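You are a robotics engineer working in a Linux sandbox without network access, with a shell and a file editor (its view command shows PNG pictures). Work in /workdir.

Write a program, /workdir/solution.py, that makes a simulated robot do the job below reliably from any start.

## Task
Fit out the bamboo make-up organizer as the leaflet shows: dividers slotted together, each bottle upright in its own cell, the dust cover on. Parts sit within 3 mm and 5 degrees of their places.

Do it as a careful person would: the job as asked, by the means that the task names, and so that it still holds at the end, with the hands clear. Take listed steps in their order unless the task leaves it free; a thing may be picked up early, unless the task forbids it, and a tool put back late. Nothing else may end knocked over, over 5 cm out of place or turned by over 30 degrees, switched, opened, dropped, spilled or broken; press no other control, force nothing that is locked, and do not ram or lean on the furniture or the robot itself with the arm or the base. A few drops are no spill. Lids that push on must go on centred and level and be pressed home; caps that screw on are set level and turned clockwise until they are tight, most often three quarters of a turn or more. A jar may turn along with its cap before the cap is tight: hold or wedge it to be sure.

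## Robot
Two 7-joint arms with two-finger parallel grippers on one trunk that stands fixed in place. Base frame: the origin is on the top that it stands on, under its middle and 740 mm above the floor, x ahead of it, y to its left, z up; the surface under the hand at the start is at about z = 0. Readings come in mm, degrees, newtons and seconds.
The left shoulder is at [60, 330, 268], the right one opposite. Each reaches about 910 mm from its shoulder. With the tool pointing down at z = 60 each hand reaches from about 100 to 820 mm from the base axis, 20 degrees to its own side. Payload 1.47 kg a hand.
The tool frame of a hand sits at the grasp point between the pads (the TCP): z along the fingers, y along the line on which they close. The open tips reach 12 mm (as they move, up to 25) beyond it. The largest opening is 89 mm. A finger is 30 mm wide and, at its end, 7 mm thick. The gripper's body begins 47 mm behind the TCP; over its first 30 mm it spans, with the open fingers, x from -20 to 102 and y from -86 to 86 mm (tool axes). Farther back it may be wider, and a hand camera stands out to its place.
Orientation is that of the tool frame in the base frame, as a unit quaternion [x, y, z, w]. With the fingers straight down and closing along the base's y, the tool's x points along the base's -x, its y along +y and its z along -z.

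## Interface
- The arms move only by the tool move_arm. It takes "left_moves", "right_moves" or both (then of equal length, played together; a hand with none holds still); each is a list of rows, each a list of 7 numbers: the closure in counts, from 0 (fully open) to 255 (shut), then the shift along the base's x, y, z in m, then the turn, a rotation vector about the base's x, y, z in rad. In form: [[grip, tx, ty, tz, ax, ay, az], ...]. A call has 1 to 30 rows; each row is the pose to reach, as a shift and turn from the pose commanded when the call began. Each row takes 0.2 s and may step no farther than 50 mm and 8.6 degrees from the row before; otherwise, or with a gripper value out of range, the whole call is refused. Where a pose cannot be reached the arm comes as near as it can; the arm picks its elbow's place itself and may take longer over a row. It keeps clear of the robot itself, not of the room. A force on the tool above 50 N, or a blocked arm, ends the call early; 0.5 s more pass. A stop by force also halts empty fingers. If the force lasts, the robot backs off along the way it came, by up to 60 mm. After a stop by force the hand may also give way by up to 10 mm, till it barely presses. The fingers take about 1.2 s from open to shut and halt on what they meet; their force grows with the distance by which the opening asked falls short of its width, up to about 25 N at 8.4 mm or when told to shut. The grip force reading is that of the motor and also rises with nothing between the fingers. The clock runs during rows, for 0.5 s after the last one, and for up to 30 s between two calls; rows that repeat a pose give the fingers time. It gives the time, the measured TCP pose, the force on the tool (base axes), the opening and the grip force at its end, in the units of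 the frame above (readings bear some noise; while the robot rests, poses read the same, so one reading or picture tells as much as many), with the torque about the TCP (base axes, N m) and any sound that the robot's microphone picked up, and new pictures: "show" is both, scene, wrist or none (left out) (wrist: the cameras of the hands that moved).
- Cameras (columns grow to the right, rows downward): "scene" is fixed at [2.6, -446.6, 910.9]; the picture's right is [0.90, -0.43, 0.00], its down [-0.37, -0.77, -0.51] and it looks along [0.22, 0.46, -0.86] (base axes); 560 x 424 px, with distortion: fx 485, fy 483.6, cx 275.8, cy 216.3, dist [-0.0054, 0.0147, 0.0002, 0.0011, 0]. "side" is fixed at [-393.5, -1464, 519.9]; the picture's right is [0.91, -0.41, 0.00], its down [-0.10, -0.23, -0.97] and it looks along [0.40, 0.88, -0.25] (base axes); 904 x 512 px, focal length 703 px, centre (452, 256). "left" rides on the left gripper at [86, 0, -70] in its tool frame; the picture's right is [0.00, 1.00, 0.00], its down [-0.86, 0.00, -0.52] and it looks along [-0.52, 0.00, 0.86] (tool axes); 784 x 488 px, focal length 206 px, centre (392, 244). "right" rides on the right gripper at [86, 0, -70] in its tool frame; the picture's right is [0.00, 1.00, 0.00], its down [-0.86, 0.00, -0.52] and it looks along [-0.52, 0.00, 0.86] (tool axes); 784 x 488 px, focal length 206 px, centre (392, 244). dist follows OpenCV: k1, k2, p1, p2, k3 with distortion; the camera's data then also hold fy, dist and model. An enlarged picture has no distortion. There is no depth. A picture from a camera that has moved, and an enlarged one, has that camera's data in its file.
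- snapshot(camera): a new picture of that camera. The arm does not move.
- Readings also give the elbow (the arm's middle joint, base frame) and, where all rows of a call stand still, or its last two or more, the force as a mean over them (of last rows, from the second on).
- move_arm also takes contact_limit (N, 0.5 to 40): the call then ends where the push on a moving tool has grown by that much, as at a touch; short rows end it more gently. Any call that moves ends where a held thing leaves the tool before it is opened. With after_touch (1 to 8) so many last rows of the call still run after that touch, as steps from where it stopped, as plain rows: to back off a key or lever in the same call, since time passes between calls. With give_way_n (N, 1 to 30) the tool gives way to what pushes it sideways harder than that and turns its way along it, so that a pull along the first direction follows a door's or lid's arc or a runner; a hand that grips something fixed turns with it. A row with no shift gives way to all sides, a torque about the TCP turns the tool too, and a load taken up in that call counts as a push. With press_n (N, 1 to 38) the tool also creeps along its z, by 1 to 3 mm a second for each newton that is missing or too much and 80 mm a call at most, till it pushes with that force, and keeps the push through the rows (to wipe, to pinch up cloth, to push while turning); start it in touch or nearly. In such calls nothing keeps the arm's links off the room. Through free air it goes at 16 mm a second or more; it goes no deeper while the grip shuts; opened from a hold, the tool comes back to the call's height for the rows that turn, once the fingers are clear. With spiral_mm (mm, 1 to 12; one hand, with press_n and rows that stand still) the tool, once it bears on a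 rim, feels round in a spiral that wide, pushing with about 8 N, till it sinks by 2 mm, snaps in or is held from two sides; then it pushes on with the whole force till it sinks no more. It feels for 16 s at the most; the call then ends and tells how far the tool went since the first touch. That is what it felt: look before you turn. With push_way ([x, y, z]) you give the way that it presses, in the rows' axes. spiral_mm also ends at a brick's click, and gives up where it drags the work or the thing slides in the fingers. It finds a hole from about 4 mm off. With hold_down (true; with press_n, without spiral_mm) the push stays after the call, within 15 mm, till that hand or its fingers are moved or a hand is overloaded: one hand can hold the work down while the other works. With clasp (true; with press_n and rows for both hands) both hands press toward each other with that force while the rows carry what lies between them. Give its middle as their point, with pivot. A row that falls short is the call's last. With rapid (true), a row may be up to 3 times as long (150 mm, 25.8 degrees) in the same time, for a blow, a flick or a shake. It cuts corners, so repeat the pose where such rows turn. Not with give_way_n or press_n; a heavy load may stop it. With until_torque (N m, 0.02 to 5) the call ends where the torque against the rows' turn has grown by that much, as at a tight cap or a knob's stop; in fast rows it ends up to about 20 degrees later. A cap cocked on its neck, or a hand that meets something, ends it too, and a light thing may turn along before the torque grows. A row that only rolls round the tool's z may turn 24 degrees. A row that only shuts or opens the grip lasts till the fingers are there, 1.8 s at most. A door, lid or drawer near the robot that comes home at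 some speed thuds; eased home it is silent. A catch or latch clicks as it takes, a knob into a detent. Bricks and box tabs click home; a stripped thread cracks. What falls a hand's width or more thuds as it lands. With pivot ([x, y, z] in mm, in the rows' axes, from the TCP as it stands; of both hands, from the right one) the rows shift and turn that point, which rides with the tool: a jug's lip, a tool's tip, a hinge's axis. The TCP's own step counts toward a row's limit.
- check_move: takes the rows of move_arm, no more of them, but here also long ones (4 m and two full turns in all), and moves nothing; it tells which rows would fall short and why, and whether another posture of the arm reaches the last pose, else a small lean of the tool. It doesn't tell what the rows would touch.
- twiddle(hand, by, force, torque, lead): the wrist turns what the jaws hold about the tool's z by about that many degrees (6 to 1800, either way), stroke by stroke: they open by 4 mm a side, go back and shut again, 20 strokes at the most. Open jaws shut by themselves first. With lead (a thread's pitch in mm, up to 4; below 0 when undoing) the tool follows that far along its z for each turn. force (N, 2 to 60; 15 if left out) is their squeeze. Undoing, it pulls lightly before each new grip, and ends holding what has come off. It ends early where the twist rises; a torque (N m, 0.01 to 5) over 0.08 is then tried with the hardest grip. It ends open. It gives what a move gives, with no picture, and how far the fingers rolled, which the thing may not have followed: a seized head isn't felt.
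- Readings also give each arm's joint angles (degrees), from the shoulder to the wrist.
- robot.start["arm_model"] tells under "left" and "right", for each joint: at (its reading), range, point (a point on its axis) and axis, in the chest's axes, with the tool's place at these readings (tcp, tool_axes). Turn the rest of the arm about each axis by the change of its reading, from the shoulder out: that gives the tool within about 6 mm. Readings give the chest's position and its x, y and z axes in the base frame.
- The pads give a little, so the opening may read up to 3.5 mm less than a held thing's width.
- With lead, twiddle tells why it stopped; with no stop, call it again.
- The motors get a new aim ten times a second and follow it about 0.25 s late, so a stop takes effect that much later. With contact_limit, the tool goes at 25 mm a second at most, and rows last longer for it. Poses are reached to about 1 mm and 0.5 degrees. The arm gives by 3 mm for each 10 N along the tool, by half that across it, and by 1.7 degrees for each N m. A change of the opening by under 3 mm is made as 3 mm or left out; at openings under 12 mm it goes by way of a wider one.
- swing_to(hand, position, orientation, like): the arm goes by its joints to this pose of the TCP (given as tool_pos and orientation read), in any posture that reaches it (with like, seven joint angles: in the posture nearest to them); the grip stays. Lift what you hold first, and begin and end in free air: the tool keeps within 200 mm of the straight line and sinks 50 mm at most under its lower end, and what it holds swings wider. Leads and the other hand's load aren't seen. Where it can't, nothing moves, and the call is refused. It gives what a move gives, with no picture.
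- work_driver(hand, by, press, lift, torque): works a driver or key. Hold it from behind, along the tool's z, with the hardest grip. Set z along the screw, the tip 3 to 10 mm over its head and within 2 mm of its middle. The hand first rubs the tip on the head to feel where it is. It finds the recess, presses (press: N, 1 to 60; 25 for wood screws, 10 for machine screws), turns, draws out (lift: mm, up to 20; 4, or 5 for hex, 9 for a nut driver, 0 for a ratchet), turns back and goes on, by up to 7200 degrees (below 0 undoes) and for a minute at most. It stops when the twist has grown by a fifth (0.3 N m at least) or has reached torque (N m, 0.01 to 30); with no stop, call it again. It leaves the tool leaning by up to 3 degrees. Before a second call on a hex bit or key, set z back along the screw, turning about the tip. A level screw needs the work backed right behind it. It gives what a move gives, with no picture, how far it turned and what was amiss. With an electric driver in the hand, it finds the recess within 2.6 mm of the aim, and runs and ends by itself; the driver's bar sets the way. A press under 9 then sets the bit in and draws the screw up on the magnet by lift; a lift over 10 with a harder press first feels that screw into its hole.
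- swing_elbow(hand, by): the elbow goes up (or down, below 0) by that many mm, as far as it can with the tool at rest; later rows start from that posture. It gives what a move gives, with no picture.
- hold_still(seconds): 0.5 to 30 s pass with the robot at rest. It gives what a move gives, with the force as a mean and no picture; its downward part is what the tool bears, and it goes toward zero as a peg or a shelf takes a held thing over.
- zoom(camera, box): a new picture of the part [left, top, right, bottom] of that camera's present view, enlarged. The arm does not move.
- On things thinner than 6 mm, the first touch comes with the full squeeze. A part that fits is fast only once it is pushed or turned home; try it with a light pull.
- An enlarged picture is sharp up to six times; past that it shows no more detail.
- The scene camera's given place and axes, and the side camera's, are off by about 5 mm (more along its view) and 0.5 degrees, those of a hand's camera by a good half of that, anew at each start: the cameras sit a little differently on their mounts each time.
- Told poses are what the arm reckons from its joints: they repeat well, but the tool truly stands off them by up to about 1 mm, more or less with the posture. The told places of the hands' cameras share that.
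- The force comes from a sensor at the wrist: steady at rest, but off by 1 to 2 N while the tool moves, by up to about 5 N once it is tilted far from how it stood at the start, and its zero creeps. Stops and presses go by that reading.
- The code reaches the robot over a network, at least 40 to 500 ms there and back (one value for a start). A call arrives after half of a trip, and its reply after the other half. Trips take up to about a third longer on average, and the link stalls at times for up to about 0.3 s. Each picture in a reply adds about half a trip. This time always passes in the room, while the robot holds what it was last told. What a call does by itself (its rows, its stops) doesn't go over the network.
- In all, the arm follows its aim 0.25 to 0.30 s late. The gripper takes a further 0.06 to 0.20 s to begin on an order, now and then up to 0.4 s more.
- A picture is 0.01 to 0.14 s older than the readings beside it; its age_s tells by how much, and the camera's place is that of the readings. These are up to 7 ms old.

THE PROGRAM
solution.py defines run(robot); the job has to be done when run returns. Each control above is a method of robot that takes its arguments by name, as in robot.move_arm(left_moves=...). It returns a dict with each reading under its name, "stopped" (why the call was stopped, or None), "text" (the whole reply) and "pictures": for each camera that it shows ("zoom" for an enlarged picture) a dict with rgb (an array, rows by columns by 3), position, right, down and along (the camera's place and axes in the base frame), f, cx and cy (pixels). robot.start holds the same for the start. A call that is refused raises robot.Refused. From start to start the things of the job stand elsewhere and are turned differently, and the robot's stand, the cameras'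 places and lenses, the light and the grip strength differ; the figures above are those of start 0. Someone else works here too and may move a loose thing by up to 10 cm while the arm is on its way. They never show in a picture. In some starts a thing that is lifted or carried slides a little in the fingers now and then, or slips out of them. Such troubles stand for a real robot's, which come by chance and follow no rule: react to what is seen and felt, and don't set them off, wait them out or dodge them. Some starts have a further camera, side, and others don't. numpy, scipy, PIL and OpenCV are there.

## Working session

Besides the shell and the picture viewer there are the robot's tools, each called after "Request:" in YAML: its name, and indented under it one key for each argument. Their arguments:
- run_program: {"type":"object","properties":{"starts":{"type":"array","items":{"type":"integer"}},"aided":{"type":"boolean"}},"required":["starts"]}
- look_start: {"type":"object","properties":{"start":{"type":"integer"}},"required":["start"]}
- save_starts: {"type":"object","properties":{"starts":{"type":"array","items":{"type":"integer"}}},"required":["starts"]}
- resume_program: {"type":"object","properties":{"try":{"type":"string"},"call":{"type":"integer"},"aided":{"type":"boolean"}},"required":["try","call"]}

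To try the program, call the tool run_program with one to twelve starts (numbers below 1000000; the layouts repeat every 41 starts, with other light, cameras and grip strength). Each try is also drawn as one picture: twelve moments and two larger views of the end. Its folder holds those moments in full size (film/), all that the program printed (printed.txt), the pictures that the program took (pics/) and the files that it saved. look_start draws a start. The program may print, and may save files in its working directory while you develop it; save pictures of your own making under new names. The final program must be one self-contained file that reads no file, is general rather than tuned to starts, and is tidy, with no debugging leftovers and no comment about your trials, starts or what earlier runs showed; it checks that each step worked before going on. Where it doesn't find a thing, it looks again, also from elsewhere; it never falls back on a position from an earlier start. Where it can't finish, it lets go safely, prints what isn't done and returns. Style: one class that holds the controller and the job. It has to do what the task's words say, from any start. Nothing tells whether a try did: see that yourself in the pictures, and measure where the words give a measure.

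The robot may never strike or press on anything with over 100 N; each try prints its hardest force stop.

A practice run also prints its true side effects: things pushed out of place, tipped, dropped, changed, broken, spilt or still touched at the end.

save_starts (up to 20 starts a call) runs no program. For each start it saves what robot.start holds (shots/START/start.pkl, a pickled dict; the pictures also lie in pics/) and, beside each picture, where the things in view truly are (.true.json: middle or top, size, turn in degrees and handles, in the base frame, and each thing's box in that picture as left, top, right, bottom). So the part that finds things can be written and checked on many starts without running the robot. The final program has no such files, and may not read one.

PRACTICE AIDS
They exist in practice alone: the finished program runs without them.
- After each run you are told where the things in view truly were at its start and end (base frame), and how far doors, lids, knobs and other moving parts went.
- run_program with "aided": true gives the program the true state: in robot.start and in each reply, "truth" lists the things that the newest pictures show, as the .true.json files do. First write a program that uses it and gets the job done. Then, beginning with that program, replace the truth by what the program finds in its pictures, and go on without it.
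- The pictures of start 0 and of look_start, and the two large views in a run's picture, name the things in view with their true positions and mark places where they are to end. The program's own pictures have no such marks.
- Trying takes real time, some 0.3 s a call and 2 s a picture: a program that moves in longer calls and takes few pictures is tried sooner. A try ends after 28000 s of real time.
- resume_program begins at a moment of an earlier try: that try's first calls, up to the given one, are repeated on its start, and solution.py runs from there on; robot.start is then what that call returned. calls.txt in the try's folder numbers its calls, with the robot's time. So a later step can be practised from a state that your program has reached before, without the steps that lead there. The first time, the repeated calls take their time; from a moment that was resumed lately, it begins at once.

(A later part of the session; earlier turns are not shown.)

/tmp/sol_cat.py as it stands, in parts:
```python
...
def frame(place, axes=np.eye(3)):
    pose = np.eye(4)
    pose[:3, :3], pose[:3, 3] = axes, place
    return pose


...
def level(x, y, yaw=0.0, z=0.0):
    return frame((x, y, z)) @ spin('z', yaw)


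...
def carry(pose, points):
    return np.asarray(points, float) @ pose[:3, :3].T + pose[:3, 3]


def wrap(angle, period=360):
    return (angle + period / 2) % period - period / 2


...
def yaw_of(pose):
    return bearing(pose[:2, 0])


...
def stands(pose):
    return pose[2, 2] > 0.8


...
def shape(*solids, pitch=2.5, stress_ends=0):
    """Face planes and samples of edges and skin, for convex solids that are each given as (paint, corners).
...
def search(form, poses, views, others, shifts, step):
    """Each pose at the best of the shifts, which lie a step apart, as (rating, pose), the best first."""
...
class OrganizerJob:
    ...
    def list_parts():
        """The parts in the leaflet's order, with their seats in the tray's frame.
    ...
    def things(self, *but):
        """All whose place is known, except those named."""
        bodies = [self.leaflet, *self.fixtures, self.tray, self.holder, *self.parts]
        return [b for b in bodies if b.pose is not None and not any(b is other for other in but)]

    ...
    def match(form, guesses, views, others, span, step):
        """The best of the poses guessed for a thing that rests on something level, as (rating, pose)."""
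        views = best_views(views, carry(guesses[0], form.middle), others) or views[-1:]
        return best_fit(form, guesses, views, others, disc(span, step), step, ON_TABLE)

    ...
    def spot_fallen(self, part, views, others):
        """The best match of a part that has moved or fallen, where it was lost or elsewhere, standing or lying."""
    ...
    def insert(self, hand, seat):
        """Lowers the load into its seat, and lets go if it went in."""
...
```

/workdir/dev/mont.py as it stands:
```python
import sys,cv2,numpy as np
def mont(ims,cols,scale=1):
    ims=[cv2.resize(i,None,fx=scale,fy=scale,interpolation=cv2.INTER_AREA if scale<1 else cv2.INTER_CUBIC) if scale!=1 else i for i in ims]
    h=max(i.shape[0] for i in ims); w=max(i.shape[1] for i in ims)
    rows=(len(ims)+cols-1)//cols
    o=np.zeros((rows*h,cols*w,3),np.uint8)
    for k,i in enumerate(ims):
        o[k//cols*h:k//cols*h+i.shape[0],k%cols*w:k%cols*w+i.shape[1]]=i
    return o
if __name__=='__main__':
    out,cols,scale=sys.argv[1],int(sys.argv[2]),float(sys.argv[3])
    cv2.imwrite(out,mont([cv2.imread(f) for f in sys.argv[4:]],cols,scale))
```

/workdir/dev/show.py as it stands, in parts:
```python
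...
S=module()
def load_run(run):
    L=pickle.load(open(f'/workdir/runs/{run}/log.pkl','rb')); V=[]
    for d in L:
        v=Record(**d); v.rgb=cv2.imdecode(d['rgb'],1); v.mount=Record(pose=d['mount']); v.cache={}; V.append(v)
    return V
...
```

```bash
cd /workdir; cat dev/src/c_vision.py; cat dev/debug.py dev/inj.py dev/build.py dev/show.py dev/seg.sh
```

```text
# ---------------------------------------------------------------- pictures

# How far a thing on the table, or a camera on its hand, may plausibly shift and turn in a fit.
ON_TABLE = (8, 8, 0, 0, 0, 8)
MOUNT_PLAY = (3, 3, 3, 0.5, 0.5, 0.5)


def eye_of(view):
    return view.told @ view.mount.pose


def project(view, points):
    """Pixel places and depths of points in the base frame."""
    local = carry(inv(eye_of(view)), points)
    depth = np.maximum(local[..., 2], 1.0)
    return view.centre + view.focal * local[..., :2] / depth[..., None], depth


def cached(view, key, make):
    if key not in view.cache:
        view.cache[key] = make()
    return view.cache[key]


def colours(view, octave):
    if octave == 0:
        return cached(view, 0, lambda: cv2.GaussianBlur(view.rgb.astype(np.float32), (0, 0), 0.8))
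    return cached(view, octave, lambda: cv2.pyrDown(colours(view, octave - 1)))


def slopes(view, octave):
    """The colour gradient's products xx, xy and yy."""
    def make():
        gx, gy = (cv2.Sobel(colours(view, octave), cv2.CV_32F, *d, scale=1 / 8) for d in ((1, 0), (0, 1)))
        return np.dstack([(gx * gx).mean(2), (gx * gy).mean(2), (gy * gy).mean(2)])
    return cached(view, ('slopes', octave), make)


def tones(view, pixels):
    """Hue, saturation and lightness at the pixel places."""
    smooth = cached(view, 'smooth', lambda: cv2.GaussianBlur(view.rgb, (0, 0), 0.8))
    lab = cv2.cvtColor(sample(smooth, pixels).reshape(1, -1, 3) / np.float32(255), cv2.COLOR_RGB2Lab)
    light, a, b = lab.reshape(-1, 3).T.reshape((3,) + pixels.shape[:-1])
    return np.degrees(np.arctan2(b, a)), 100 * np.hypot(a, b) / (light + 16), light


def likeness(view, paint, pixels):
    """From 0 to 1, how well the pixel places match the paint."""
    match = np.float32(1)
    for tone, (low, high), soft in zip(tones(view, pixels), PAINTS[paint], (7, 8, 10)):
        match = match * np.clip(1 - np.maximum(low - tone, tone - high) / soft, 0, 1)
    return match


def uncovered(view):
    """1 where the picture is free of the camera's own hand, else 0."""
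    def make():
        mask = np.zeros(view.rgb.shape[:2], np.float32)
        mask[2:-2, 2:-2] = 1
        boxes = hand_blocks(view.opening)
        for low, high in [((-38, -55, -58), (38, 55, -47)), *boxes[4:]]:
            pixels, _ = project(view, carry(view.tool, block(*zip(np.subtract(low, 0.7), np.add(high, 0.7)))))
            cv2.fillConvexPoly(mask, cv2.convexHull(pixels.clip(-2e4, 2e4).round().astype(np.int32)), 0)
        return mask
    return cached(view, 'uncovered', make)


def sample(image, pixels, octave=0):
    """The image's values at the pixel places, which may have any leading shape."""
    spots = pixels.reshape(-1, 2) / 2 ** octave
    count = len(spots)
    spots = np.vstack([spots, np.zeros((1024 - count % 1024, 2))]).clip(-9e3, 9e3).astype(np.float32)
    values = cv2.remap(image, spots.reshape(-1, 1024, 2), None, cv2.INTER_LINEAR)
    return values.reshape(len(spots), -1)[:count].reshape(pixels.shape[:-1] + image.shape[2:])


def in_sight(view, points, others, body=None):
    """Which points nothing hides; the edge of the picture and the hand are left to `uncovered`."""
    eye, seen = eye_of(view)[:3, 3], np.ones(len(points), bool)
    if len(points) and len(others):
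        middle = points.mean(0)
        gaps = gaps_to_rays(np.array([carry(other.pose, other.shape.middle) for other in others]), middle, eye)
        spread = norm(points - middle, axis=1).max() + 2
        for other in (other for other, gap in zip(others, gaps) if gap < other.shape.radius + spread):
            seen[seen] = ~blocked(points[seen], eye, other, 1.0)
    if body is not None:
        seen[seen] = ~blocked(points[seen], eye, body, -0.15)
    return seen


def outline(view, body, others):
    """Places, directions, lengths and line flags of the body's silhouette and crease samples in sight."""
    edges = body.shape.edges
    rays = carry(inv(body.pose), eye_of(view)[:3, 3]) - edges[:, :3]
    one, two = (edges[:, 6:9] * rays).sum(1), (edges[:, 9:12] * rays).sum(1)
    crease = (edges[:, 6:9] * edges[:, 9:12]).sum(1) < 0.5
    edges = edges[(one * two < 0) | (crease & (one > 0))]
    points = carry(body.pose, edges[:, :3])
    seen = in_sight(view, points, others, body)
    return points[seen], edges[seen, 3:6] @ body.pose[:3, :3].T, edges[seen, 12], edges[seen, 13] > 0


def skin_in_sight(view, body, others):
    """Places and paints of some skin samples that face the camera."""
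    points = carry(body.pose, body.shape.skin[:, :3])
    rays = eye_of(view)[:3, 3] - points
    facing = ((body.shape.skin[:, 3:] @ body.pose[:3, :3].T) * rays).sum(1) / norm(rays, axis=1)
    picks = np.flatnonzero((facing > 0.3) & np.isin(body.shape.paints, list(PAINTS)))
    picks = picks[::1 + len(picks) // 150]
    picks = picks[in_sight(view, points[picks], others, body)]
    return points[picks], body.shape.paints[picks]


def across(view, points, directions):
    """Pixel places, depths and unit normals in the picture of edge samples."""
    pixels, depth = project(view, points)
    along = project(view, points + directions)[0] - pixels
    along /= np.maximum(norm(along, axis=-1, keepdims=True), 1e-9)
    return pixels, depth, along[..., ::-1] * (-1, 1)


def octave_for(view, depth, size):
    """The octave of the picture in which a pixel spans about so many mm."""
    return int(np.clip(np.round(np.log2(size * view.focal / np.median(depth))), 0, 5))


def rate_shifts(body, shifts, views, others, step):
    """For each shift of the body, from 0 to 1, how well edges and colours in the views bear it out."""
    edge_sum = edge_count = paint_sum = paint_count = 1e-6
    for view in views:
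        samples = outline(view, body, others)
        points, directions, lengths, lines = (s[::1 + len(s) // 160] for s in samples)
        if len(points) < 5:
            continue
        pixels, depth, normals = across(view, points + shifts[:, None], directions)
        octave = octave_for(view, depth, step / 2)
        xx, xy, yy = np.moveaxis(sample(slopes(view, octave), pixels, octave), -1, 0)
        over = np.maximum(xx * normals[..., 0] ** 2 + 2 * xy * normals.prod(-1) + yy * normals[..., 1] ** 2, 0)
        strength = np.maximum(np.sqrt(over) - np.sqrt(np.maximum(xx + yy - over, 0)), 0)
        if lines.any():
            octave = octave_for(view, depth, 1.2)
            left, mid, right = (sample(colours(view, octave), pixels + k * 2 ** octave * normals, octave).mean(-1)
                                for k in (-2, 0, 2))
            strength = np.where(lines, 2 * np.maximum(mid - np.maximum(left, right), 0), strength)
        weight = sample(uncovered(view), pixels) * lengths / lengths.sum()
        edge_sum = edge_sum + (weight * strength / (strength + 4)).sum(1)
        edge_count = edge_count + weight.sum(1)
        points, paints = skin_in_sight(view, body, others)
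        for paint in set(paints):
            pixels, _ = project(view, points[paints == paint] + shifts[:, None])
            weight = sample(uncovered(view), pixels) / len(points)
            paint_sum = paint_sum + (weight * likeness(view, paint, pixels)).sum(1)
            paint_count = paint_count + weight.sum(1)
    floor = np.full(len(shifts), 0.6)
    return 0.7 * edge_sum / np.maximum(edge_count, floor) + 0.3 * paint_sum / np.maximum(paint_count, floor)


def search(form, poses, views, others, shifts, step):
    """Each pose at the best of the shifts, which lie a step apart, as (rating, pose), the best first."""
    found = []
    for pose in poses:
        ratings = rate_shifts(Record(shape=form, pose=pose), shifts, views, others, step)
        found.append((ratings.max(), frame(shifts[ratings.argmax()]) @ pose))
    return sorted(found, key=first_of, reverse=True)


def nearest_edges(view, pixels, normals, depth, reach, lines):
    """Offset along the normal, in pixels, and strength of the clearest step, or bright line, within the reach."""
    octave = octave_for(view, depth, 1.2 if lines else reach / 4)
    scale = 2 ** octave
    width = np.maximum(reach * view.focal / depth / scale, 1.2)[:, None]
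    steps = np.arange(-np.ceil(width.max()) - 3, np.ceil(width.max()) + 3.1, 0.5)
    line = pixels[:, None] + scale * steps[:, None] * normals[:, None]
    along = scale * normals[:, None, ::-1] * (1, -1)
    profile = sum(sample(colours(view, octave), line + k * along, octave) for k in (-1.5, -0.5, 0.5, 1.5)) / 4
    if lines:
        grey = profile.mean(2)
        answer = np.maximum(grey[:, 4:-4] - np.maximum(grey[:, :-8], grey[:, 8:]), 0)
    else:
        answer = norm(profile[:, 5:-3] - profile[:, 3:-5], axis=2) / np.sqrt(3)
    before, here, after, steps = answer[:, :-2], answer[:, 1:-1], answer[:, 2:], steps[5:-5]
    peaks = np.where((here >= before) & (here > after), here, 0)
    best = np.arange(len(pixels)), (np.sqrt(peaks) * np.exp(-0.5 * (steps / width) ** 2)).argmax(1)
    bend = np.minimum(before[best] - 2 * here[best] + after[best], -1e-6)
    return scale * (steps[best[1]] + 0.25 * np.clip((before[best] - after[best]) / bend, -2, 2)), peaks[best]


def fit(body, views, others, freedom, reach=4.0, axes=np.eye(3), mount=None):
    """Moves the body till its edges lie on those in the views, and tells which share of them then does.

    The freedom gives how far it may plausibly shift along and turn about the axes. With a mount, the place of
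    the camera on its hand is fitted too.
    """
    spread = np.maximum(np.r_[freedom, MOUNT_PLAY if mount else ()], 1e-5)
    moved, share = np.zeros(len(spread)), 0.0
    for near in np.geomspace(reach, 0.5, 7):
        pivot = frame(carry(body.pose, body.shape.middle), axes)
        rows, misses, weights, met, total = [], [], [], 0.0, 0.0
        for view in views:
            samples = outline(view, body, others)
            inside = sample(uncovered(view), project(view, samples[0])[0]) > 0.99
            points, directions, lengths, lines = (s[inside] for s in samples)
            if len(points) < 5:
                continue
            pixels, depth, normals = across(view, points, directions)
            offset, strength = nearest_edges(view, pixels, normals, depth, near, False)
            if lines.any():
                offset, strength = np.where(lines, nearest_edges(view, pixels, normals, depth, near, True),
                                            (offset, strength))
            eye, grain = eye_of(view), depth / view.focal
            push = np.c_[normals, -(normals * (pixels - view.centre)).sum(1) / view.focal] @ eye[:3, :3].T
            row = [sign * np.c_[push @ at[:3, :3], np.radians(np.cross(points - at[:3, 3], push)) @ at[:3, :3]]
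                   for sign, at in [(1, pivot)] + [(-1, eye)] * bool(mount)]
            miss, slack = offset * grain, np.maximum(near, 1.2 * grain)
            rows.append(np.hstack(row))
            misses.append(miss)
            weights.append(lengths / 5 * strength / (strength + 4) / (1 + (2 * miss / slack) ** 2) ** 2
                           / (0.04 + (0.4 * grain) ** 2))
            met += lengths[(abs(miss) < 1.3 * slack) & (strength > 1.5)].sum()
            total += lengths.sum()
        if total < 30:
            return 0.0
        rows, misses, weights = np.vstack(rows), np.hstack(misses), np.hstack(weights)
        change = np.linalg.solve(rows.T @ (rows * weights[:, None]) + np.diag(spread ** -2),
                                 rows.T @ (weights * misses) - moved / spread ** 2)
        moved += change
        body.pose = pivot @ twist(change[:6]) @ inv(pivot) @ body.pose
        if mount:
            mount.pose = mount.pose @ twist(change[6:])
        share = met / total
    return share


def paint_map(paint, grid, views, others):
    """The mean likeness to the paint at points, over the views that cover them."""
    total, seen = np.zeros(len(grid), np.float32), np.zeros(len(grid), np.float32)
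    for view in views:
        pixels, depth = project(view, grid)
        covered = np.flatnonzero((sample(uncovered(view), pixels) > 0.5) & (depth < 700))
        if len(covered):
            match = likeness(view, paint, pixels[covered])
            match[match > 0.05] *= in_sight(view, grid[covered[match > 0.05]], others)
            total[covered] += match
            seen[covered] += 1
    return total / np.maximum(seen, 1)


def table_outline(views):
    """The convex outline of the table top."""
    xs, ys = np.arange(-300, 900, 10), np.arange(-800, 800, 10)
    grid = block(xs, ys, [0])
    match = sum(paint_map(paint, grid, views, []) for paint in ('grey', 'slate'))
    mask = (match > 0.7).reshape(len(xs), len(ys)).astype(np.uint8)
    _, labels = cv2.connectedComponents(cv2.morphologyEx(mask, cv2.MORPH_OPEN, np.ones((5, 5))))
    top = labels.ravel() == 1 + np.bincount(labels.ravel(), minlength=2)[1:].argmax()
    return ConvexHull(grid[top, :2]).equations


def within(outline_planes, points, margin):
    return (points[..., :2] @ outline_planes[:, :2].T + outline_planes[:, 2]).max(-1) < -margin


def colour_spots(paint, height, radius, views, others, table, count):
    """The likeliest places on the table for a patch of this paint, seen at this height."""
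    pitch = max(4.0, radius / 5)
    xs, ys = np.arange(-200, 800, pitch), np.arange(-750, 750, pitch)
    grid = block(xs, ys, [height])
    mean = (paint_map(paint, grid, views, others) * within(table, grid, 35)).reshape(len(xs), len(ys))
    near, far = (cv2.GaussianBlur(mean, (0, 0), k * radius / pitch) for k in (0.6, 1.5))
    patch, spots = (near - far).ravel(), []
    while len(spots) < count and patch.max() > 0.02:
        spots.append(grid[patch.argmax(), :2])
        patch[norm(grid[:, :2] - spots[-1], axis=1) < 1.6 * radius] = 0
    return spots


def best_views(views, place, others, count=3):
    """The views that show the surroundings of a place most fully and finely."""
    points, rated = place + block((-20, 20), (-20, 20), (0, 25)), []
    for view in views:
        pixels, depth = project(view, points)
        share = (sample(uncovered(view), pixels) * in_sight(view, points, others)).mean()
        if share > 0.3:
            rated.append((share ** 2 * min(view.focal / depth.mean(), 2), view))
    return [view for _, view in sorted(rated, key=first_of, reverse=True)[:count]]


def rating(body, views, others, step=2.5):
    return float(rate_shifts(body, np.zeros((1, 3)), views, others, step)[0])


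def best_fit(form, guesses, views, others, shifts, step, freedom, axes=np.eye(3)):
    """The best of the poses guessed for a shape, shifted and refined, as (rating, pose)."""
    best = 0.0, guesses[0]
    for _, pose in search(form, guesses, views, others, shifts, step)[:3]:
        body = Record(shape=form, pose=pose)
        fit(body, views, others, freedom, 1.3 * step, axes)
        best = max(best, (rating(body, views, others, min(step, 2.5)), body.pose), key=first_of)
    return best



def fit_mount(body, views, others, mount):
    """Fits a camera's mount along with the pose of a thing on the table; tells which share of its edges is met.

    Each view is first matched alone, since the mount may be off by as much as lies between parallel edges.
    """
    start, corners, seen = body.pose, body.shape.corners, []
    guesses = [start @ level(0, 0, yaw, z) for yaw in (-1.5, 0, 1.5) for z in (-8, -4, 0, 4, 8)]
    for view in views:
        _, pose = best_fit(body.shape, guesses, [view], others, disc(16, 1.5), 1.5, (8, 8, 4, 0, 0, 8))
        seen.append(project(view, carry(pose, corners)))

    def misses(unknown):
        mount.pose, body.pose = twist(unknown[:6]), start @ level(*unknown[6:])
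        gaps = [(project(view, carry(body.pose, corners))[0] - pixels) * depth[:, None] / view.focal
                for view, (pixels, depth) in zip(views, seen)]
        return np.r_[np.ravel(gaps), unknown[:6] / MOUNT_PLAY]

    misses(least_squares(misses, np.zeros(9), loss='soft_l1').x)
    return fit(body, views, others, ON_TABLE, 2.5, mount=mount)


# ================================================================ development hooks
import pickle, re, time, traceback
np.set_printoptions(precision=2, suppress=True, linewidth=200)
LOG = open('log.txt', 'w')


def true_pose(t, part):
    return level(*t['centre'][:2], t['yaw'], t['foot_top_z'][0])


def true_for(truth, part):
    word = {'divider': part.name.split()[0], 'cover': 'cover'}.get(part.kind, part.paint)
    kind = {'divider': 'divider', 'cover': 'cover'}.get(part.kind, part.kind)
    ts = [t for t in truth or () if word in t['name'] and kind in t['name']]
    at = part.pose[:3, 3] if part.pose is not None else np.zeros(3)
    return min(ts, key=lambda t: norm(np.array(t['centre']) - at), default=None)


class Dev(OrganizerJob):
    def __init__(self, robot):
        self.log, self.truth, self.t0, self.events = [], None, time.process_time(), []
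        super().__init__(robot)

    def say(self, *words):
        line = ' '.join(['[%4.0f|c%d|v%d]' % (self.reading['time_s'], sum(self.robot.calls.values()), len(self.log) - 1),
                         *['%.2f' % w if isinstance(w, float) else str(w) for w in words]])
        print(line, file=LOG, flush=True)
        if str(words[0]).isupper():
            self.events.append(line[:90])

    def view_from(self, hand, picture):
        v = super().view_from(hand, picture)
        if hasattr(self, 'parts'):
            self.log.append(dict(rgb=cv2.imencode('.jpg', v.rgb, [cv2.IMWRITE_JPEG_QUALITY, 98, cv2.IMWRITE_JPEG_SAMPLING_FACTOR, cv2.IMWRITE_JPEG_SAMPLING_FACTOR_444])[1], told=v.told, mount=hand.mount.pose.copy(), focal=v.focal, centre=v.centre,
                                 tool=v.tool, opening=v.opening, hand=hand.name, load=hand.load and hand.load.name,
                                 time=self.reading['time_s'], truth=self.truth, poses={
                                     getattr(b, 'name', 'tray'): b.pose.copy() for b in [self.tray, *self.parts] if b.pose is not None},
                                 racked=[p.name for p in self.racked()], table=self.table,
                                 leaflet=self.leaflet.pose, holder=self.holder.pose))
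        return v

    def play(self, hand, poses, **options):
        load = hand.load
        ok = super().play(hand, poses, **options)
        if not ok:
            self.say('DROP' if load and not hand.load else 'SHORT', hand.name, self.reading['stopped'], untwist(inv(poses[-1]) @ hand.tool), hand.gap, hand.force)
        sound = [l for l in self.reading['text'].split('\n') if 'ound' in l or 'thud' in l or 'heard' in l]
        if sound:
            self.say('SOUND', sound)
        return ok

    def lose(self, part):
        self.say('LOSE', part.name, part.pose[:3, 3], true_for(self.truth, part))
        super().lose(part)

    def trace(self, hand, bottom, push):
        self.steps = getattr(self, 'steps', []) + ['%.1f:%.1f,%.1f,%.1f' % (hand.tool[2, 3] - bottom, *(push[:2] @ hand.tool[:2, :2]), push[2])] * int(norm(push) > 1.3)

    def ease_down(self, hand, bottom, rest):
        self.steps = []
        super().ease_down(hand, bottom, rest)
        left = hand.tool[2, 3] - bottom
        self.say('ease' if abs(left) < 2.5 else 'EASE', 'left %.1f' % left, ' '.join(self.steps))

    def measure_load(self, hand, just_gripped=False):
        ok = super().measure_load(hand, just_gripped)
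        t = true_for(self.truth, hand.load)
        if just_gripped:
            self.hold0 = hand.hold
        if t and stands(hand.load.pose):
            off = (np.array(t['centre']) - carry(hand.load.pose, hand.load.shape.middle)) @ hand.tool[:3, :3]
            drift = (np.array(t['centre']) - carry(hand.tool @ self.hold0, hand.load.shape.middle)) @ hand.tool[:3, :3]
            if norm(drift) > 2.6 or t['tilt'] > 2:
                self.say('SLIDE', hand.load.name, drift, 'tilt', t['tilt'], 'yaw', wrap(t['yaw'] - yaw_of(hand.tool @ self.hold0), 180))
            self.say('  true load' if norm(off) < 3.5 else 'LOADOFF', off, 'yaw', wrap(t['yaw'] - yaw_of(hand.load.pose), 180), 'tilt', t['tilt'], 'gap', hand.gap)
        return ok

    def take_stock(self):
        super().take_stock()
        self.say('stock', {getattr(b, 'name', 'tray'): (*b.pose[:2, 3].round().astype(int).tolist(), round(yaw_of(b.pose))) for b in [self.tray, *self.parts]})

    def watch(self, truth):
        old, self.truth = getattr(self, 'known', []), truth
        busy = [p for p in self.parts if p is getattr(self, 'current', None) and p.name in getattr(self, 'gripped', ())]
        for t in truth:
            same = [o for o in old if o['name'] == t['name']]
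            d = min((norm(np.subtract(o['centre'], t['centre'])) for o in same), default=0)
            if d > 4 and not any(p.kind in t['name'] for p in busy) and len(same) == 1 + ('divider' in t['name'] and 'holder' not in t['name']):
                self.say('MOVED', t['name'][:14], t['centre'], 'by %.0f' % d, 'tilt', t['tilt'], 'yaw', t['yaw'], same[0]['yaw'])
        self.known = truth + [o for o in old if not any(t['name'] == o['name'] for t in truth)]

    def pick(self, part, plan):
        self.current, self.hold0 = part, inv(plan.pinch)
        return super().pick(part, plan)

    def set_fingers(self, hand, opening):
        if opening == 0:
            self.gripped = [self.current.name]
        return super().set_fingers(hand, opening)

    def verdict(self):
        tray = [t for t in self.truth or () if t['name'] == 'bamboo organizer']
        if not tray:
            return ''
        T, bad, worst = level(*tray[0]['centre'][:2], tray[0]['yaw']), [], [0, 0]
        for part in self.parts:
            keep, part.pose = part.pose, T @ part.seat
            t = true_for(self.truth, part)
            if t is None:
                bad.append(part.name + '?')
                continue
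            off = untwist(inv(part.pose) @ true_pose(t, part))
            d, a = norm(off[:3]), max(abs(wrap(off[5], part.period)) if part.period else 0, t['tilt'])
            worst = [max(worst[0], d), max(worst[1], a)]
            if d > 3 or a > 5:
                bad.append(part.name)
        return 'worst %.1f mm %.0f deg; bad: %s' % (*worst, bad if len(bad) < 4 else len(bad))


class Tap:
    def __init__(self, robot):
        self._r, self.job, self.calls, self.last = robot, None, {}, None

    def __getattr__(self, name):
        f = getattr(self._r, name)
        if name in ('start', 'Refused'):
            return f

        def call(**kw):
            r = f(**kw)
            self.calls[name] = self.calls.get(name, 0) + 1
            if self.job is not None:
                if r.get('truth'):
                    self.job.watch(r['truth'])
                if name == 'check_move' and 'fall short' in r['text']:
                    text = re.sub(r'row [0-9, ]+ \(', '(', r['text']).replace('hand would fall short: ', '')[:105]
                    if text[:45] != self.last:
                        self.job.say('  check:', text.replace('\n', ' '))
                    self.last = text[:45]
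            return r
        return call


def run(robot):
    tap = Tap(robot)
    job = tap.job = Dev(tap)
    try:
        job.run()
    except Exception:
        print(traceback.format_exc()[-600:])
    pickle.dump(job.log, open('log.pkl', 'wb'))
    job.say('end', job.verdict())
    print('\n'.join(job.events[:6]))
    print('END done', sum(p.done for p in job.parts), 'events', len(job.events), job.verdict(), 'cpu %.0f MB %d' % (time.process_time() - job.t0, __import__('resource').getrusage(0).ru_maxrss // 1024))

class Inj(Dev):
    dropped = set()

    def lift(self, hand):
        ok, part = super().lift(hand), hand.load
        if ok and part.name not in self.dropped and WANT(part):
            self.dropped.add(part.name)
            hand.opening = hand.width + 8
            self.play(hand, [hand.tool] * 3)
            self.play(hand, [hand.tool] * 5)
            self.fresh = part
        return ok

    def find(self, part, views):
        if getattr(self, 'fresh', None) is part:
            self.fresh = None
            word = part.name.split()[0] if part.kind != 'cover' else 'cover'
            ts = [t for t in self.truth if word in t['name'] and part.kind in t['name']]
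            self.say('landed', part.name, 'from', part.origin[:2, 3].round(), round(yaw_of(part.origin)), [(t['centre'], t['yaw'], t['tilt'], t['foot_top_z']) for t in ts])
        return super().find(part, views)

    def install(self, part):
        try:
            super().install(part)
        except RuntimeError as e:
            self.say('FAILED', e)
            if part.pose is None:
                part.pose = level(2000, 2000)
            for hand in self.hands:
                if hand.load:
                    self.withdraw(hand)

    def review(self, parts):
        pass

    def watch(self, truth):
        self.truth = truth

    def say(self, *words):
        super().say(*words)
        self.events = [e for e in self.events if 'FAILED' in e or 'SHORT' in e]

Dev = Inj
WANT = lambda part: True
import sys,re; sys.path.insert(0,'/workdir/dev')
from load import source
s=source()
if 'final' in sys.argv:
    import ast
    lines=s.split('\n'); drop=set()
    for n in ast.walk(ast.parse(s)):
        if isinstance(n,ast.Expr) and isinstance(n.value,ast.Call) and getattr(n.value.func,'attr','') in('say','trace'): drop|=set(range(n.lineno-1,n.end_lineno))
        if isinstance(n,ast.FunctionDef) and n.name=='say': drop|=set(range(n.lineno-1,n.end_lineno+1))
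    s='\n'.join(l for i,l in enumerate(lines) if i not in drop)
    s=re.sub(r'\n{4,}','\n\n\n',s); s=re.sub(r'\n{3,}(    )',r'\n\n\1',s)
else:
    s+=open('/workdir/dev/debug.py').read()
    for extra in sys.argv[1:]: s+='\n'+open(extra).read()
compile(s,'solution.py','exec'); open('/workdir/solution.py','w').write(s); print(len(s.split('\n')),'lines')
"""show.py run views... : overlays of logged views"""
import sys; sys.path.insert(0,'/workdir/dev')
from load import *
from mont import mont
S=module()
def load_run(run):
    L=pickle.load(open(f'/workdir/runs/{run}/log.pkl','rb')); V=[]
    for d in L:
        v=Record(**d); v.rgb=cv2.imdecode(d['rgb'],1); v.mount=Record(pose=d['mount']); v.cache={}; V.append(v)
    return V
PARTS={p.name:p for p in S.OrganizerJob.list_parts()}
def bodies(v): return {n:Record(name=n,shape=S.TRAY if n=='tray' else PARTS[n].shape,pose=p.copy()) for n,p in v.poses.items()}
if __name__=='__main__':
    V=load_run(sys.argv[1]); ims=[]; raw='raw' in sys.argv
    for i in [int(a) for a in sys.argv[2:] if a!='raw']:
        v=V[i]; B=list(bodies(v).values())
        im=v.rgb[...,::-1].copy() if raw else overlay(S,v,B,B); cv2.putText(im,'%d %s'%(i,v.hand),(5,20),0,.6,(0,0,255),2); ims.append(im)
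    n=len(ims); cv2.imwrite('/tmp/m.png',mont(ims,min(n,2 if n<=4 else 3),1 if n<=4 else .75))
seg () 
{ 
    awk -v a="$2" -v b="$3" '{match($0,/\|v[0-9]+\]/); v=substr($0,RSTART+2,RLENGTH-3)+0; if(v>=a&&v<=b)print}' runs/$1/log.txt | grep -v "spot \[\|slid?\|\] tray \|hook" | sed 's/^\[ *[0-9]*|c[0-9]*|/[/' | cut -c1-${4:-150}
}
```

```bash
cd /workdir; source dev/seg.sh; seg 023_start45 183 200 170 | head -32; echo; seg 023_start0 113 135 170 | head -24; echo;  seg 023_start42 122 140 170 | head -24
```

```text
[v183] recheck purple lacquer 0.74 [ 0.13  0.7  -3.06]
[v184] recheck purple lacquer 0.73 [-0.19 -0.08  1.91]
[v184] grip 15.90 [ 33. -20.  22. 164.  13.  35. -50.]
[v185] load 0.65 [ 0.36 -0.71  0.04 -0.2  -0.48 -0.73]
[v185]   true load [-0.51  0.14  0.56] yaw -0.16 tilt 0 gap 15.90
[v185] LOSE purple lacquer [ 235.78 -102.58   99.36] {'name': 'purple nail lacquer bottle', 'centre': [236.0, -103.0, 35.0], 'size': [31.0, 39.0, 70.0], 'yaw': 94.0, 'til
[v185] DROP right None [-0.  -0.   0.2  0.  -0.   0. ] 24.10 [ 0.7 -0.6 -0.7]
[v185] SOUND ['heard: thud']
[v186] landed purple lacquer from [ 237. -103.] 93 [([236.0, -103.0, 35.0], 94.0, 0, [0.0, 70.0])]
[v186] find purple lacquer 0.60 [238.57 -98.16  -0.     0.     0.     4.16]
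[v187] recheck purple lacquer 0.58 [-2.78 -3.82 12.34]
[v187] plan purple lacquer right spot -0.00 tilt 0.00 rolls -20.80 -29.28 room 41.20 11.24
[v188] recheck purple lacquer 0.64 [0.12 0.19 5.76]
[v189] recheck purple lacquer 0.66 [ 0.02 -0.08 -0.25]
[v190] recheck purple lacquer 0.68 [-0.24 -0.04 -0.18]
[v190] grip 15.70 [ 41. -19.  13. 164.   8.  35.  10.]
[v191] load 0.59 [ 0.28 -1.01  0.02 -0.29 -0.76  0.16]
[v191]   true load [-0.57  1.42 -0.12] yaw 71.08 tilt 1 gap 15.70
[v193] load 0.55 [-0.58 -0.21  0.   -0.06 -0.15  1.52]
[v193]   true load [-0.28  1.12 -0.84] yaw 73.26 tilt 0 gap 15.70
[v195] load 0.47 [-0.09  0.2  -0.02 -0.18  0.25  0.81]
[v195]   true load [ 0.26  0.68 -0.71] yaw 73.45 tilt 0 gap 15.70
[v195] SHORT right stopped in row 4 (right hand): the force on the tool changed by as much as was asked; the commanded pose now lies on the row's line, as far along as th
[v195] NOT PLACED True stopped in row 4 (right hand): the force on the tool changed by as much as was asked; the commanded pose now lies on the row's line, as far along a
[v198] load 0.55 [ 0.15 -0.03  0.02  0.13 -0.27 -0.76]
[v198]   true load [ 0.26  1.53 -0.23] yaw 72.64 tilt 1 gap 15.70
[v200] load 0.48 [ 0.02 -0.   -0.01 -0.08  0.39  0.24]
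[v200]   true load [-0.02  0.85 -0.73] yaw 73.16 tilt 1 gap 15.70
[v200] SHORT right stopped in row 4 (right hand): the force on the tool changed by as much as was asked; the commanded pose now lies on the row's line, as far along as th
[v200] NOT PLACED True stopped in row 4 (right hand): the force on the tool changed by as much as was asked; the commanded pose now lies on the row's line, as far along a

[v113] recheck brown foundation 0.69 [-0.52  1.29 -0.78]
[v113] grip 18.90 [ 120.   48. -111.  163. -138.  -57.   98.]
[v114] load 0.68 [-1.58  0.24  0.43  0.51 -0.51  1.41]
[v114]   true load [ 0.48  0.51 -0.43] yaw 0.21 tilt 0 gap 18.90
[v114] LOSE brown foundation [ 171.73 -284.46  100.38] {'name': 'brown foundation bottle', 'centre': [122.0, -227.0, 12.0], 'size': [24.0, 39.0, 74.0], 'yaw': -51.0, 'til
[v114] DROP right None [-0.17 -0.15 -0.17  0.    0.    0.  ] 26.70 [ 1.2 -0.2 -0.1]
[v114] SOUND ['heard: thud']
[v115] landed brown foundation from [ 172. -284.] 122 [([122.0, -227.0, 12.0], -51.0, 90, [0.0, 24.0])]
[v115] find brown foundation 0.56 [ 144.27 -257.5    12.    -93.93   49.24   93.93]
[v116] recheck brown foundation 0.67 [ 0.   -0.65 -0.  ]
[v116]   check: right (row 8: the arm would meet the robot's body; short by 57.0 mm and 0.0 degrees; no clear posture rea
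[v116]   check: right (row 9: the arm would meet the robot's body; short by 52.0 mm and 3.0 degrees; no clear posture rea
[v116]   check: left (row 9: the arm would meet the robot's body; short by 5.0 mm and 0.0 degrees; another posture of the
[v116]   check: right (row 8: the arm would meet the robot's body; short by 15.0 mm and 2.0 degrees; no clear posture rea
[v116]   check: right (row 9: the arm would meet the robot's body; short by 52.0 mm and 4.0 degrees; no clear posture rea
[v116]   check: left (row 8: the arm would meet the other arm; short by 40.0 mm and 3.0 degrees; no clear posture reaches
[v116]   check: left (row 9: the arm would meet the robot's body; short by 5.0 mm and 0.0 degrees; another posture of the
[v116]   check: left (row 8: the arm would meet the other arm; short by 27.0 mm and 5.0 degrees; no clear posture reaches
[v116] FAILED no way was found to bring the brown foundation to its place
[v116]   check: right (row 19: joint 6 at its end (1 is at the shoulder); short by 25.0 mm and 8.0 degrees; another postu
[v116] plan pink lacquer right spot -4.50 tilt 12.00 rolls -10.14 32.17 room 55.00 7.71
[v117] recheck pink lacquer 0.81 [-0.68 -0.3  -1.59]
[v118] recheck pink lacquer 0.75 [-0.13  0.09 -4.64]
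[v118] not gripped None

[v122] recheck beige foundation 0.72 [-0.43  0.08  0.53]
[v122] grip 18.80 [ 96. -83. -66. 176. -65.  85.  17.]
[v123] load 0.65 [-0.18  0.37  0.04 -0.47 -0.07  0.07]
[v123]   true load [ 0.65 -0.82 -0.54] yaw 0.04 tilt 0 gap 18.80
[v123] LOSE beige foundation [ 186.54 -188.76  100.66] {'name': 'beige foundation bottle', 'centre': [228.0, -245.0, 12.0], 'size': [24.0, 39.0, 74.0], 'yaw': 1.0, 'tilt'
[v123] DROP right None [ 0.    0.    0.1   0.07 -0.09 -0.57] 26.80 [0.5 0.9 0.2]
[v123] SOUND ['heard: thud']
[v124] landed beige foundation from [ 187. -189.] 136 [([228.0, -245.0, 12.0], 1.0, 90, [0.0, 24.0])]
[v124] find beige foundation 0.57 [240.69  25.5   50.   -80.33  61.41  80.33]
[v125] recheck beige foundation 0.57 [ 0.   12.84  0.  ]
[v125] plan beige foundation right spot -20.15 tilt 60.00 rolls 23.04 24.81 room 4.41 4.81
[v126] recheck beige foundation 0.52 [0.   3.22 0.  ]
[v127] recheck beige foundation 0.50 [ 0.  -0.1 -0. ]
[v128] recheck beige foundation 0.54 [ 0.   -0.03  0.  ]
[v128] NOT PICKED beige foundation
[v128] plan beige foundation left spot -16.00 tilt -90.00 rolls -30.72 -14.06 room 3.96 7.60
[v129] recheck beige foundation 0.52 [-0.    0.72  0.  ]
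[v130] recheck beige foundation 0.54 [-0.    1.62 -0.  ]
[v131] recheck beige foundation 0.60 [-0.    3.56 -0.  ]
[v132] recheck beige foundation 0.62 [0.   0.33 0.  ]
[v132] not gripped None
[v132] NOT PICKED beige foundation
[v132] plan beige foundation left spot -20.08 tilt 55.00 rolls 138.72 -31.68 room 4.47 4.80
[v133] recheck beige foundation 0.53 [ 0.    2.43 -0.  ]
```

```bash
cd /workdir; python3 dev/show.py 023_start45 186 187 189 190 && cp /tmp/m.png /tmp/m1.png; python3 dev/show.py 023_start42 124 125 126 && cp /tmp/m.png /tmp/m2.png
```

```text
(no output)
```

View /tmp/m1.png

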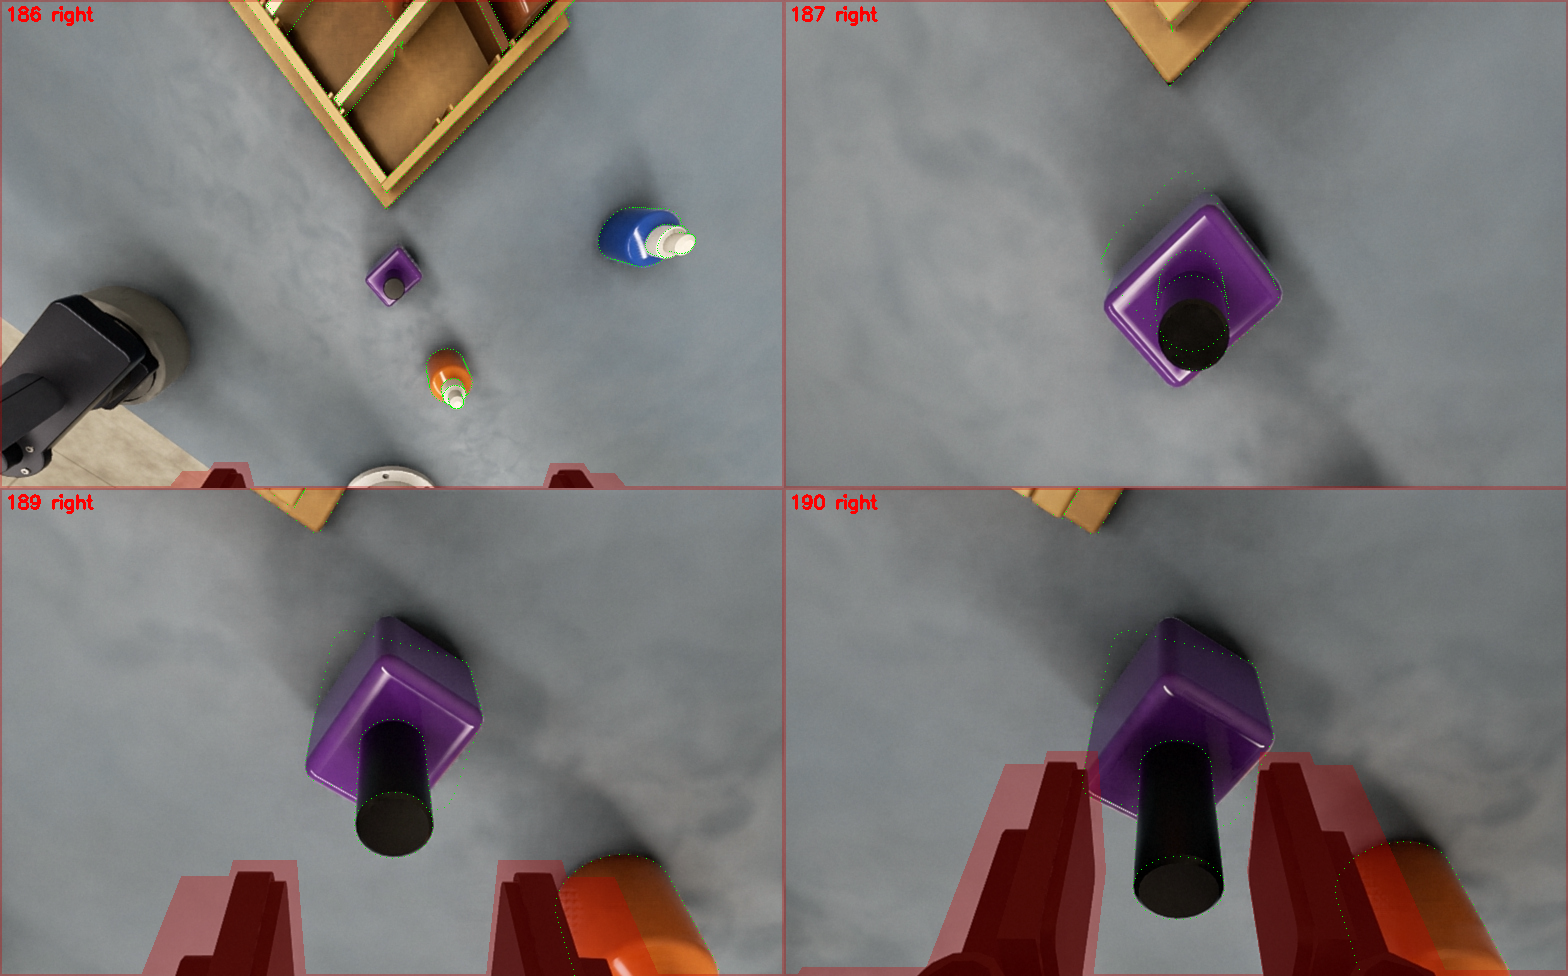

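View /tmp/m2.png

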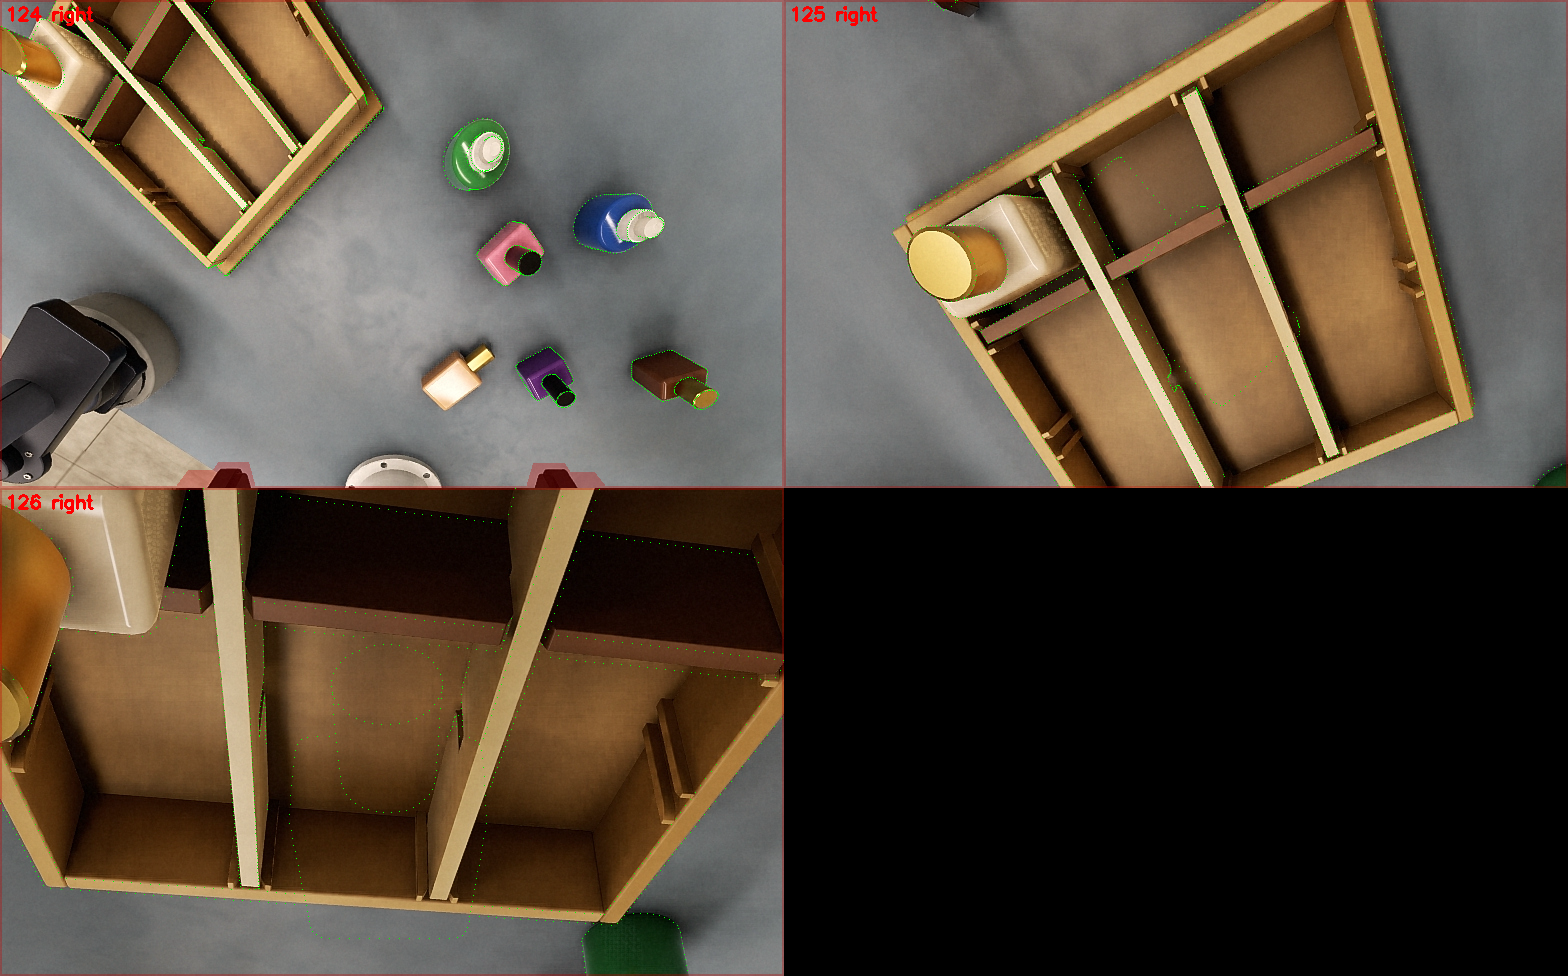

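```bash
cd /workdir; cat dev/load.py | head -60; grep -n "v186\]" runs/023_start45/log.txt | cut -c1-200; grep -h "landed" runs/023_start*/log.txt | grep -v divider | awk '{ if ($0 ~ /, 90, \[/ || $0 ~ /, [0-9][0-9], \[/) print}' | wc -l
```

```text
import glob,pickle,numpy as np,cv2,sys
from types import SimpleNamespace as Record
def source(): return '\n'.join(open(f).read() for f in sorted(glob.glob('/workdir/dev/src/*.py')))
def module():
    import types
    m=types.ModuleType('sol'); open('/tmp/sol_cat.py','w').write(source()); exec(compile(source(),'/tmp/sol_cat.py','exec'),m.__dict__); return m
TRUTH=pickle.load(open('/workdir/dev/truth.pkl','rb'))
SURVEY=(12,26,36,11,23,4,20,34,6,25)
np.set_printoptions(precision=2,suppress=True,linewidth=160)
def mkview(S,v,mounts,reading=None,hand=None):
    from scipy.spatial.transform import Rotation as R
    r=reading or v['reading']; h=hand or v['cam']
    told=S.frame(v['position'],R.from_matrix(np.array([v['right'],v['down'],v['along']]).T).as_matrix())
    tool=S.frame(r[h+'_tool_pos'],R.from_quat(r[h+'_orientation']).as_matrix())
    return Record(rgb=v['rgb'],told=told,mount=mounts[h],focal=v['f'],centre=np.array([v['cx'],v['cy']])-.5,tool=tool,opening=r[h+'_opening'],cache={},hand=h,tag=v.get('tag'))
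def newmounts(): return {h:Record(pose=np.eye(4)) for h in('left','right')}
def overlay(S,view,bodies,others=(),scale=1,col=(0,255,0),im=None):
    if im is None:
        im=view.rgb[...,::-1].copy(); m=S.uncovered(view)<.5; im[m]=im[m]*.7+(0,0,60)
        im=cv2.resize(im,None,fx=scale,fy=scale,interpolation=cv2.INTER_CUBIC)
    for b in bodies:
        P=S.outline(view,b,[o for o in others if o is not b])[0]; uv,d=S.project(view,P)
        for u in ((uv+.5)*scale).astype(int):
            if 0<=u[0]<im.shape[1] and 0<=u[1]<im.shape[0]: im[u[1],u[0]]=col
    return im
def true_of(s,word): return [t for t in TRUTH[s] if word in t['name']]
390:[1563|c1035|v186] landed purple lacquer from [ 237. -103.] 93 [([236.0, -103.0, 35.0], 94.0, 0, [0.0, 70.0])]
391:[1563|c1035|v186] spot [0.6  0.6  0.6  0.37 0.37 0.38 0.42]
392:[1563|c1035|v186] find purple lacquer 0.60 [238.57 -98.16  -0.     0.     0.     4.16]
22
```

```bash
cd /workdir; cat > dev/c20.py <<'EOF'
"""offline re-find of dropped parts"""
import sys,re,glob,ast,time; sys.path.insert(0,'/workdir/dev')
from show import *
from numpy.linalg import norm,inv
def job_at(v):
    J=S.OrganizerJob.__new__(S.OrganizerJob); J.parts=J.list_parts()
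    J.hands=[Record(name=n,side=s,shoulder=np.array([60.,330*s,268]),load=None) for n,s in(('left',1),('right',-1))]
    J.fixtures=[Record(shape=S.POST,pose=np.eye(4))]+[Record(shape=S.PILLAR,pose=S.frame(h.shoulder*(1,1,0))) for h in J.hands]
    J.leaflet=Record(shape=S.LEAFLET,pose=v.leaflet); J.tray=Record(shape=S.TRAY,pose=v.poses['tray']); J.holder=Record(shape=S.HOLDER,pose=v.holder); J.table=v.table
    for p in J.parts:
        p.pose=v.poses.get(p.name)
        if p.name not in v.racked: p.rack_row=None
    return J
def cases(pattern='023_*'):
    for d in sorted(glob.glob('/workdir/runs/'+pattern)):
        run=d.split('/')[-1]; V=None
        for l in open(d+'/log.txt'):
            m=re.match(r'.*\|v(\d+)\] landed (.*) from \[(.*?)\] (-?\d+) (\[.*)',l)
            if m:
                V=V or load_run(run)
                yield run,V,int(m[1]),m[2],S.level(*map(float,m[3].split()),int(m[4]),100),ast.literal_eval(m[5])
if __name__=='__main__':
  want=sys.argv[1] if len(sys.argv)>1 else ''; ok=0;n=0
  for run,V,i,name,last,ts in cases():
    if not re.search(want,name): continue
    J=job_at(V[i]); p=[p for p in J.parts if p.name==name][0]; p.last_seen=last; p.pose=None
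    t0=time.process_time(); score,pose=J.spot_fallen(p,[V[i]],J.things(p))
    c=S.carry(pose,p.shape.middle); t=min(ts,key=lambda t:norm(c-t[0]))
    dy=S.wrap(S.yaw_of(pose)-t[1],p.period) if p.period and t[2]<20 else 0
    good=norm(c-t[0])<9 and abs(dy)<12 and S.stands(pose)==(t[2]<35); ok+=good; n+=1
    if not good or score<.6: print(run[4:],i,name,'%.2f'%score,(c-t[0]).round(),'dyaw %.0f'%dy,'tilt',t[2],S.stands(pose),'GOOD' if good else '','%.1fs'%(time.process_time()-t0))
    V[i].cache.clear()
  print(ok,n)
EOF
python3 dev/c20.py 'foundation|lacquer|serum'
```

```text
start0 91 beige foundation 0.54 [-117.  276.   -0.] dyaw 0 tilt 90 False  3.1s
start0 115 brown foundation 0.47 [ 3.  1. -0.] dyaw 0 tilt 90 False GOOD 3.1s
start42 124 beige foundation 0.57 [  3. 306.  38.] dyaw 0 tilt 90 False  3.7s
start42 151 brown foundation 0.55 [-130.  452.   38.] dyaw 0 tilt 90 False  2.8s
start42 208 purple lacquer 0.59 [ 4. -1. -0.] dyaw -2 tilt 0 True GOOD 1.8s
start45 133 brown foundation 0.56 [-0.  2. -0.] dyaw 0 tilt 90 False GOOD 3.2s
start45 186 purple lacquer 0.60 [-0.  1. -0.] dyaw 0 tilt 0 True GOOD 2.3s
start46 183 brown foundation 0.59 [ 0. -1. -0.] dyaw 0 tilt 90 False GOOD 4.0s
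start52 79 beige foundation 0.50 [-107.  -76.   46.] dyaw 0 tilt 90 False  3.5s
start52 106 brown foundation 0.59 [-0.  0. -0.] dyaw 3 tilt 0 True GOOD 3.5s
start60 132 brown foundation 0.45 [ 3. -2. -0.] dyaw 0 tilt 90 False GOOD 3.5s
50 54
```

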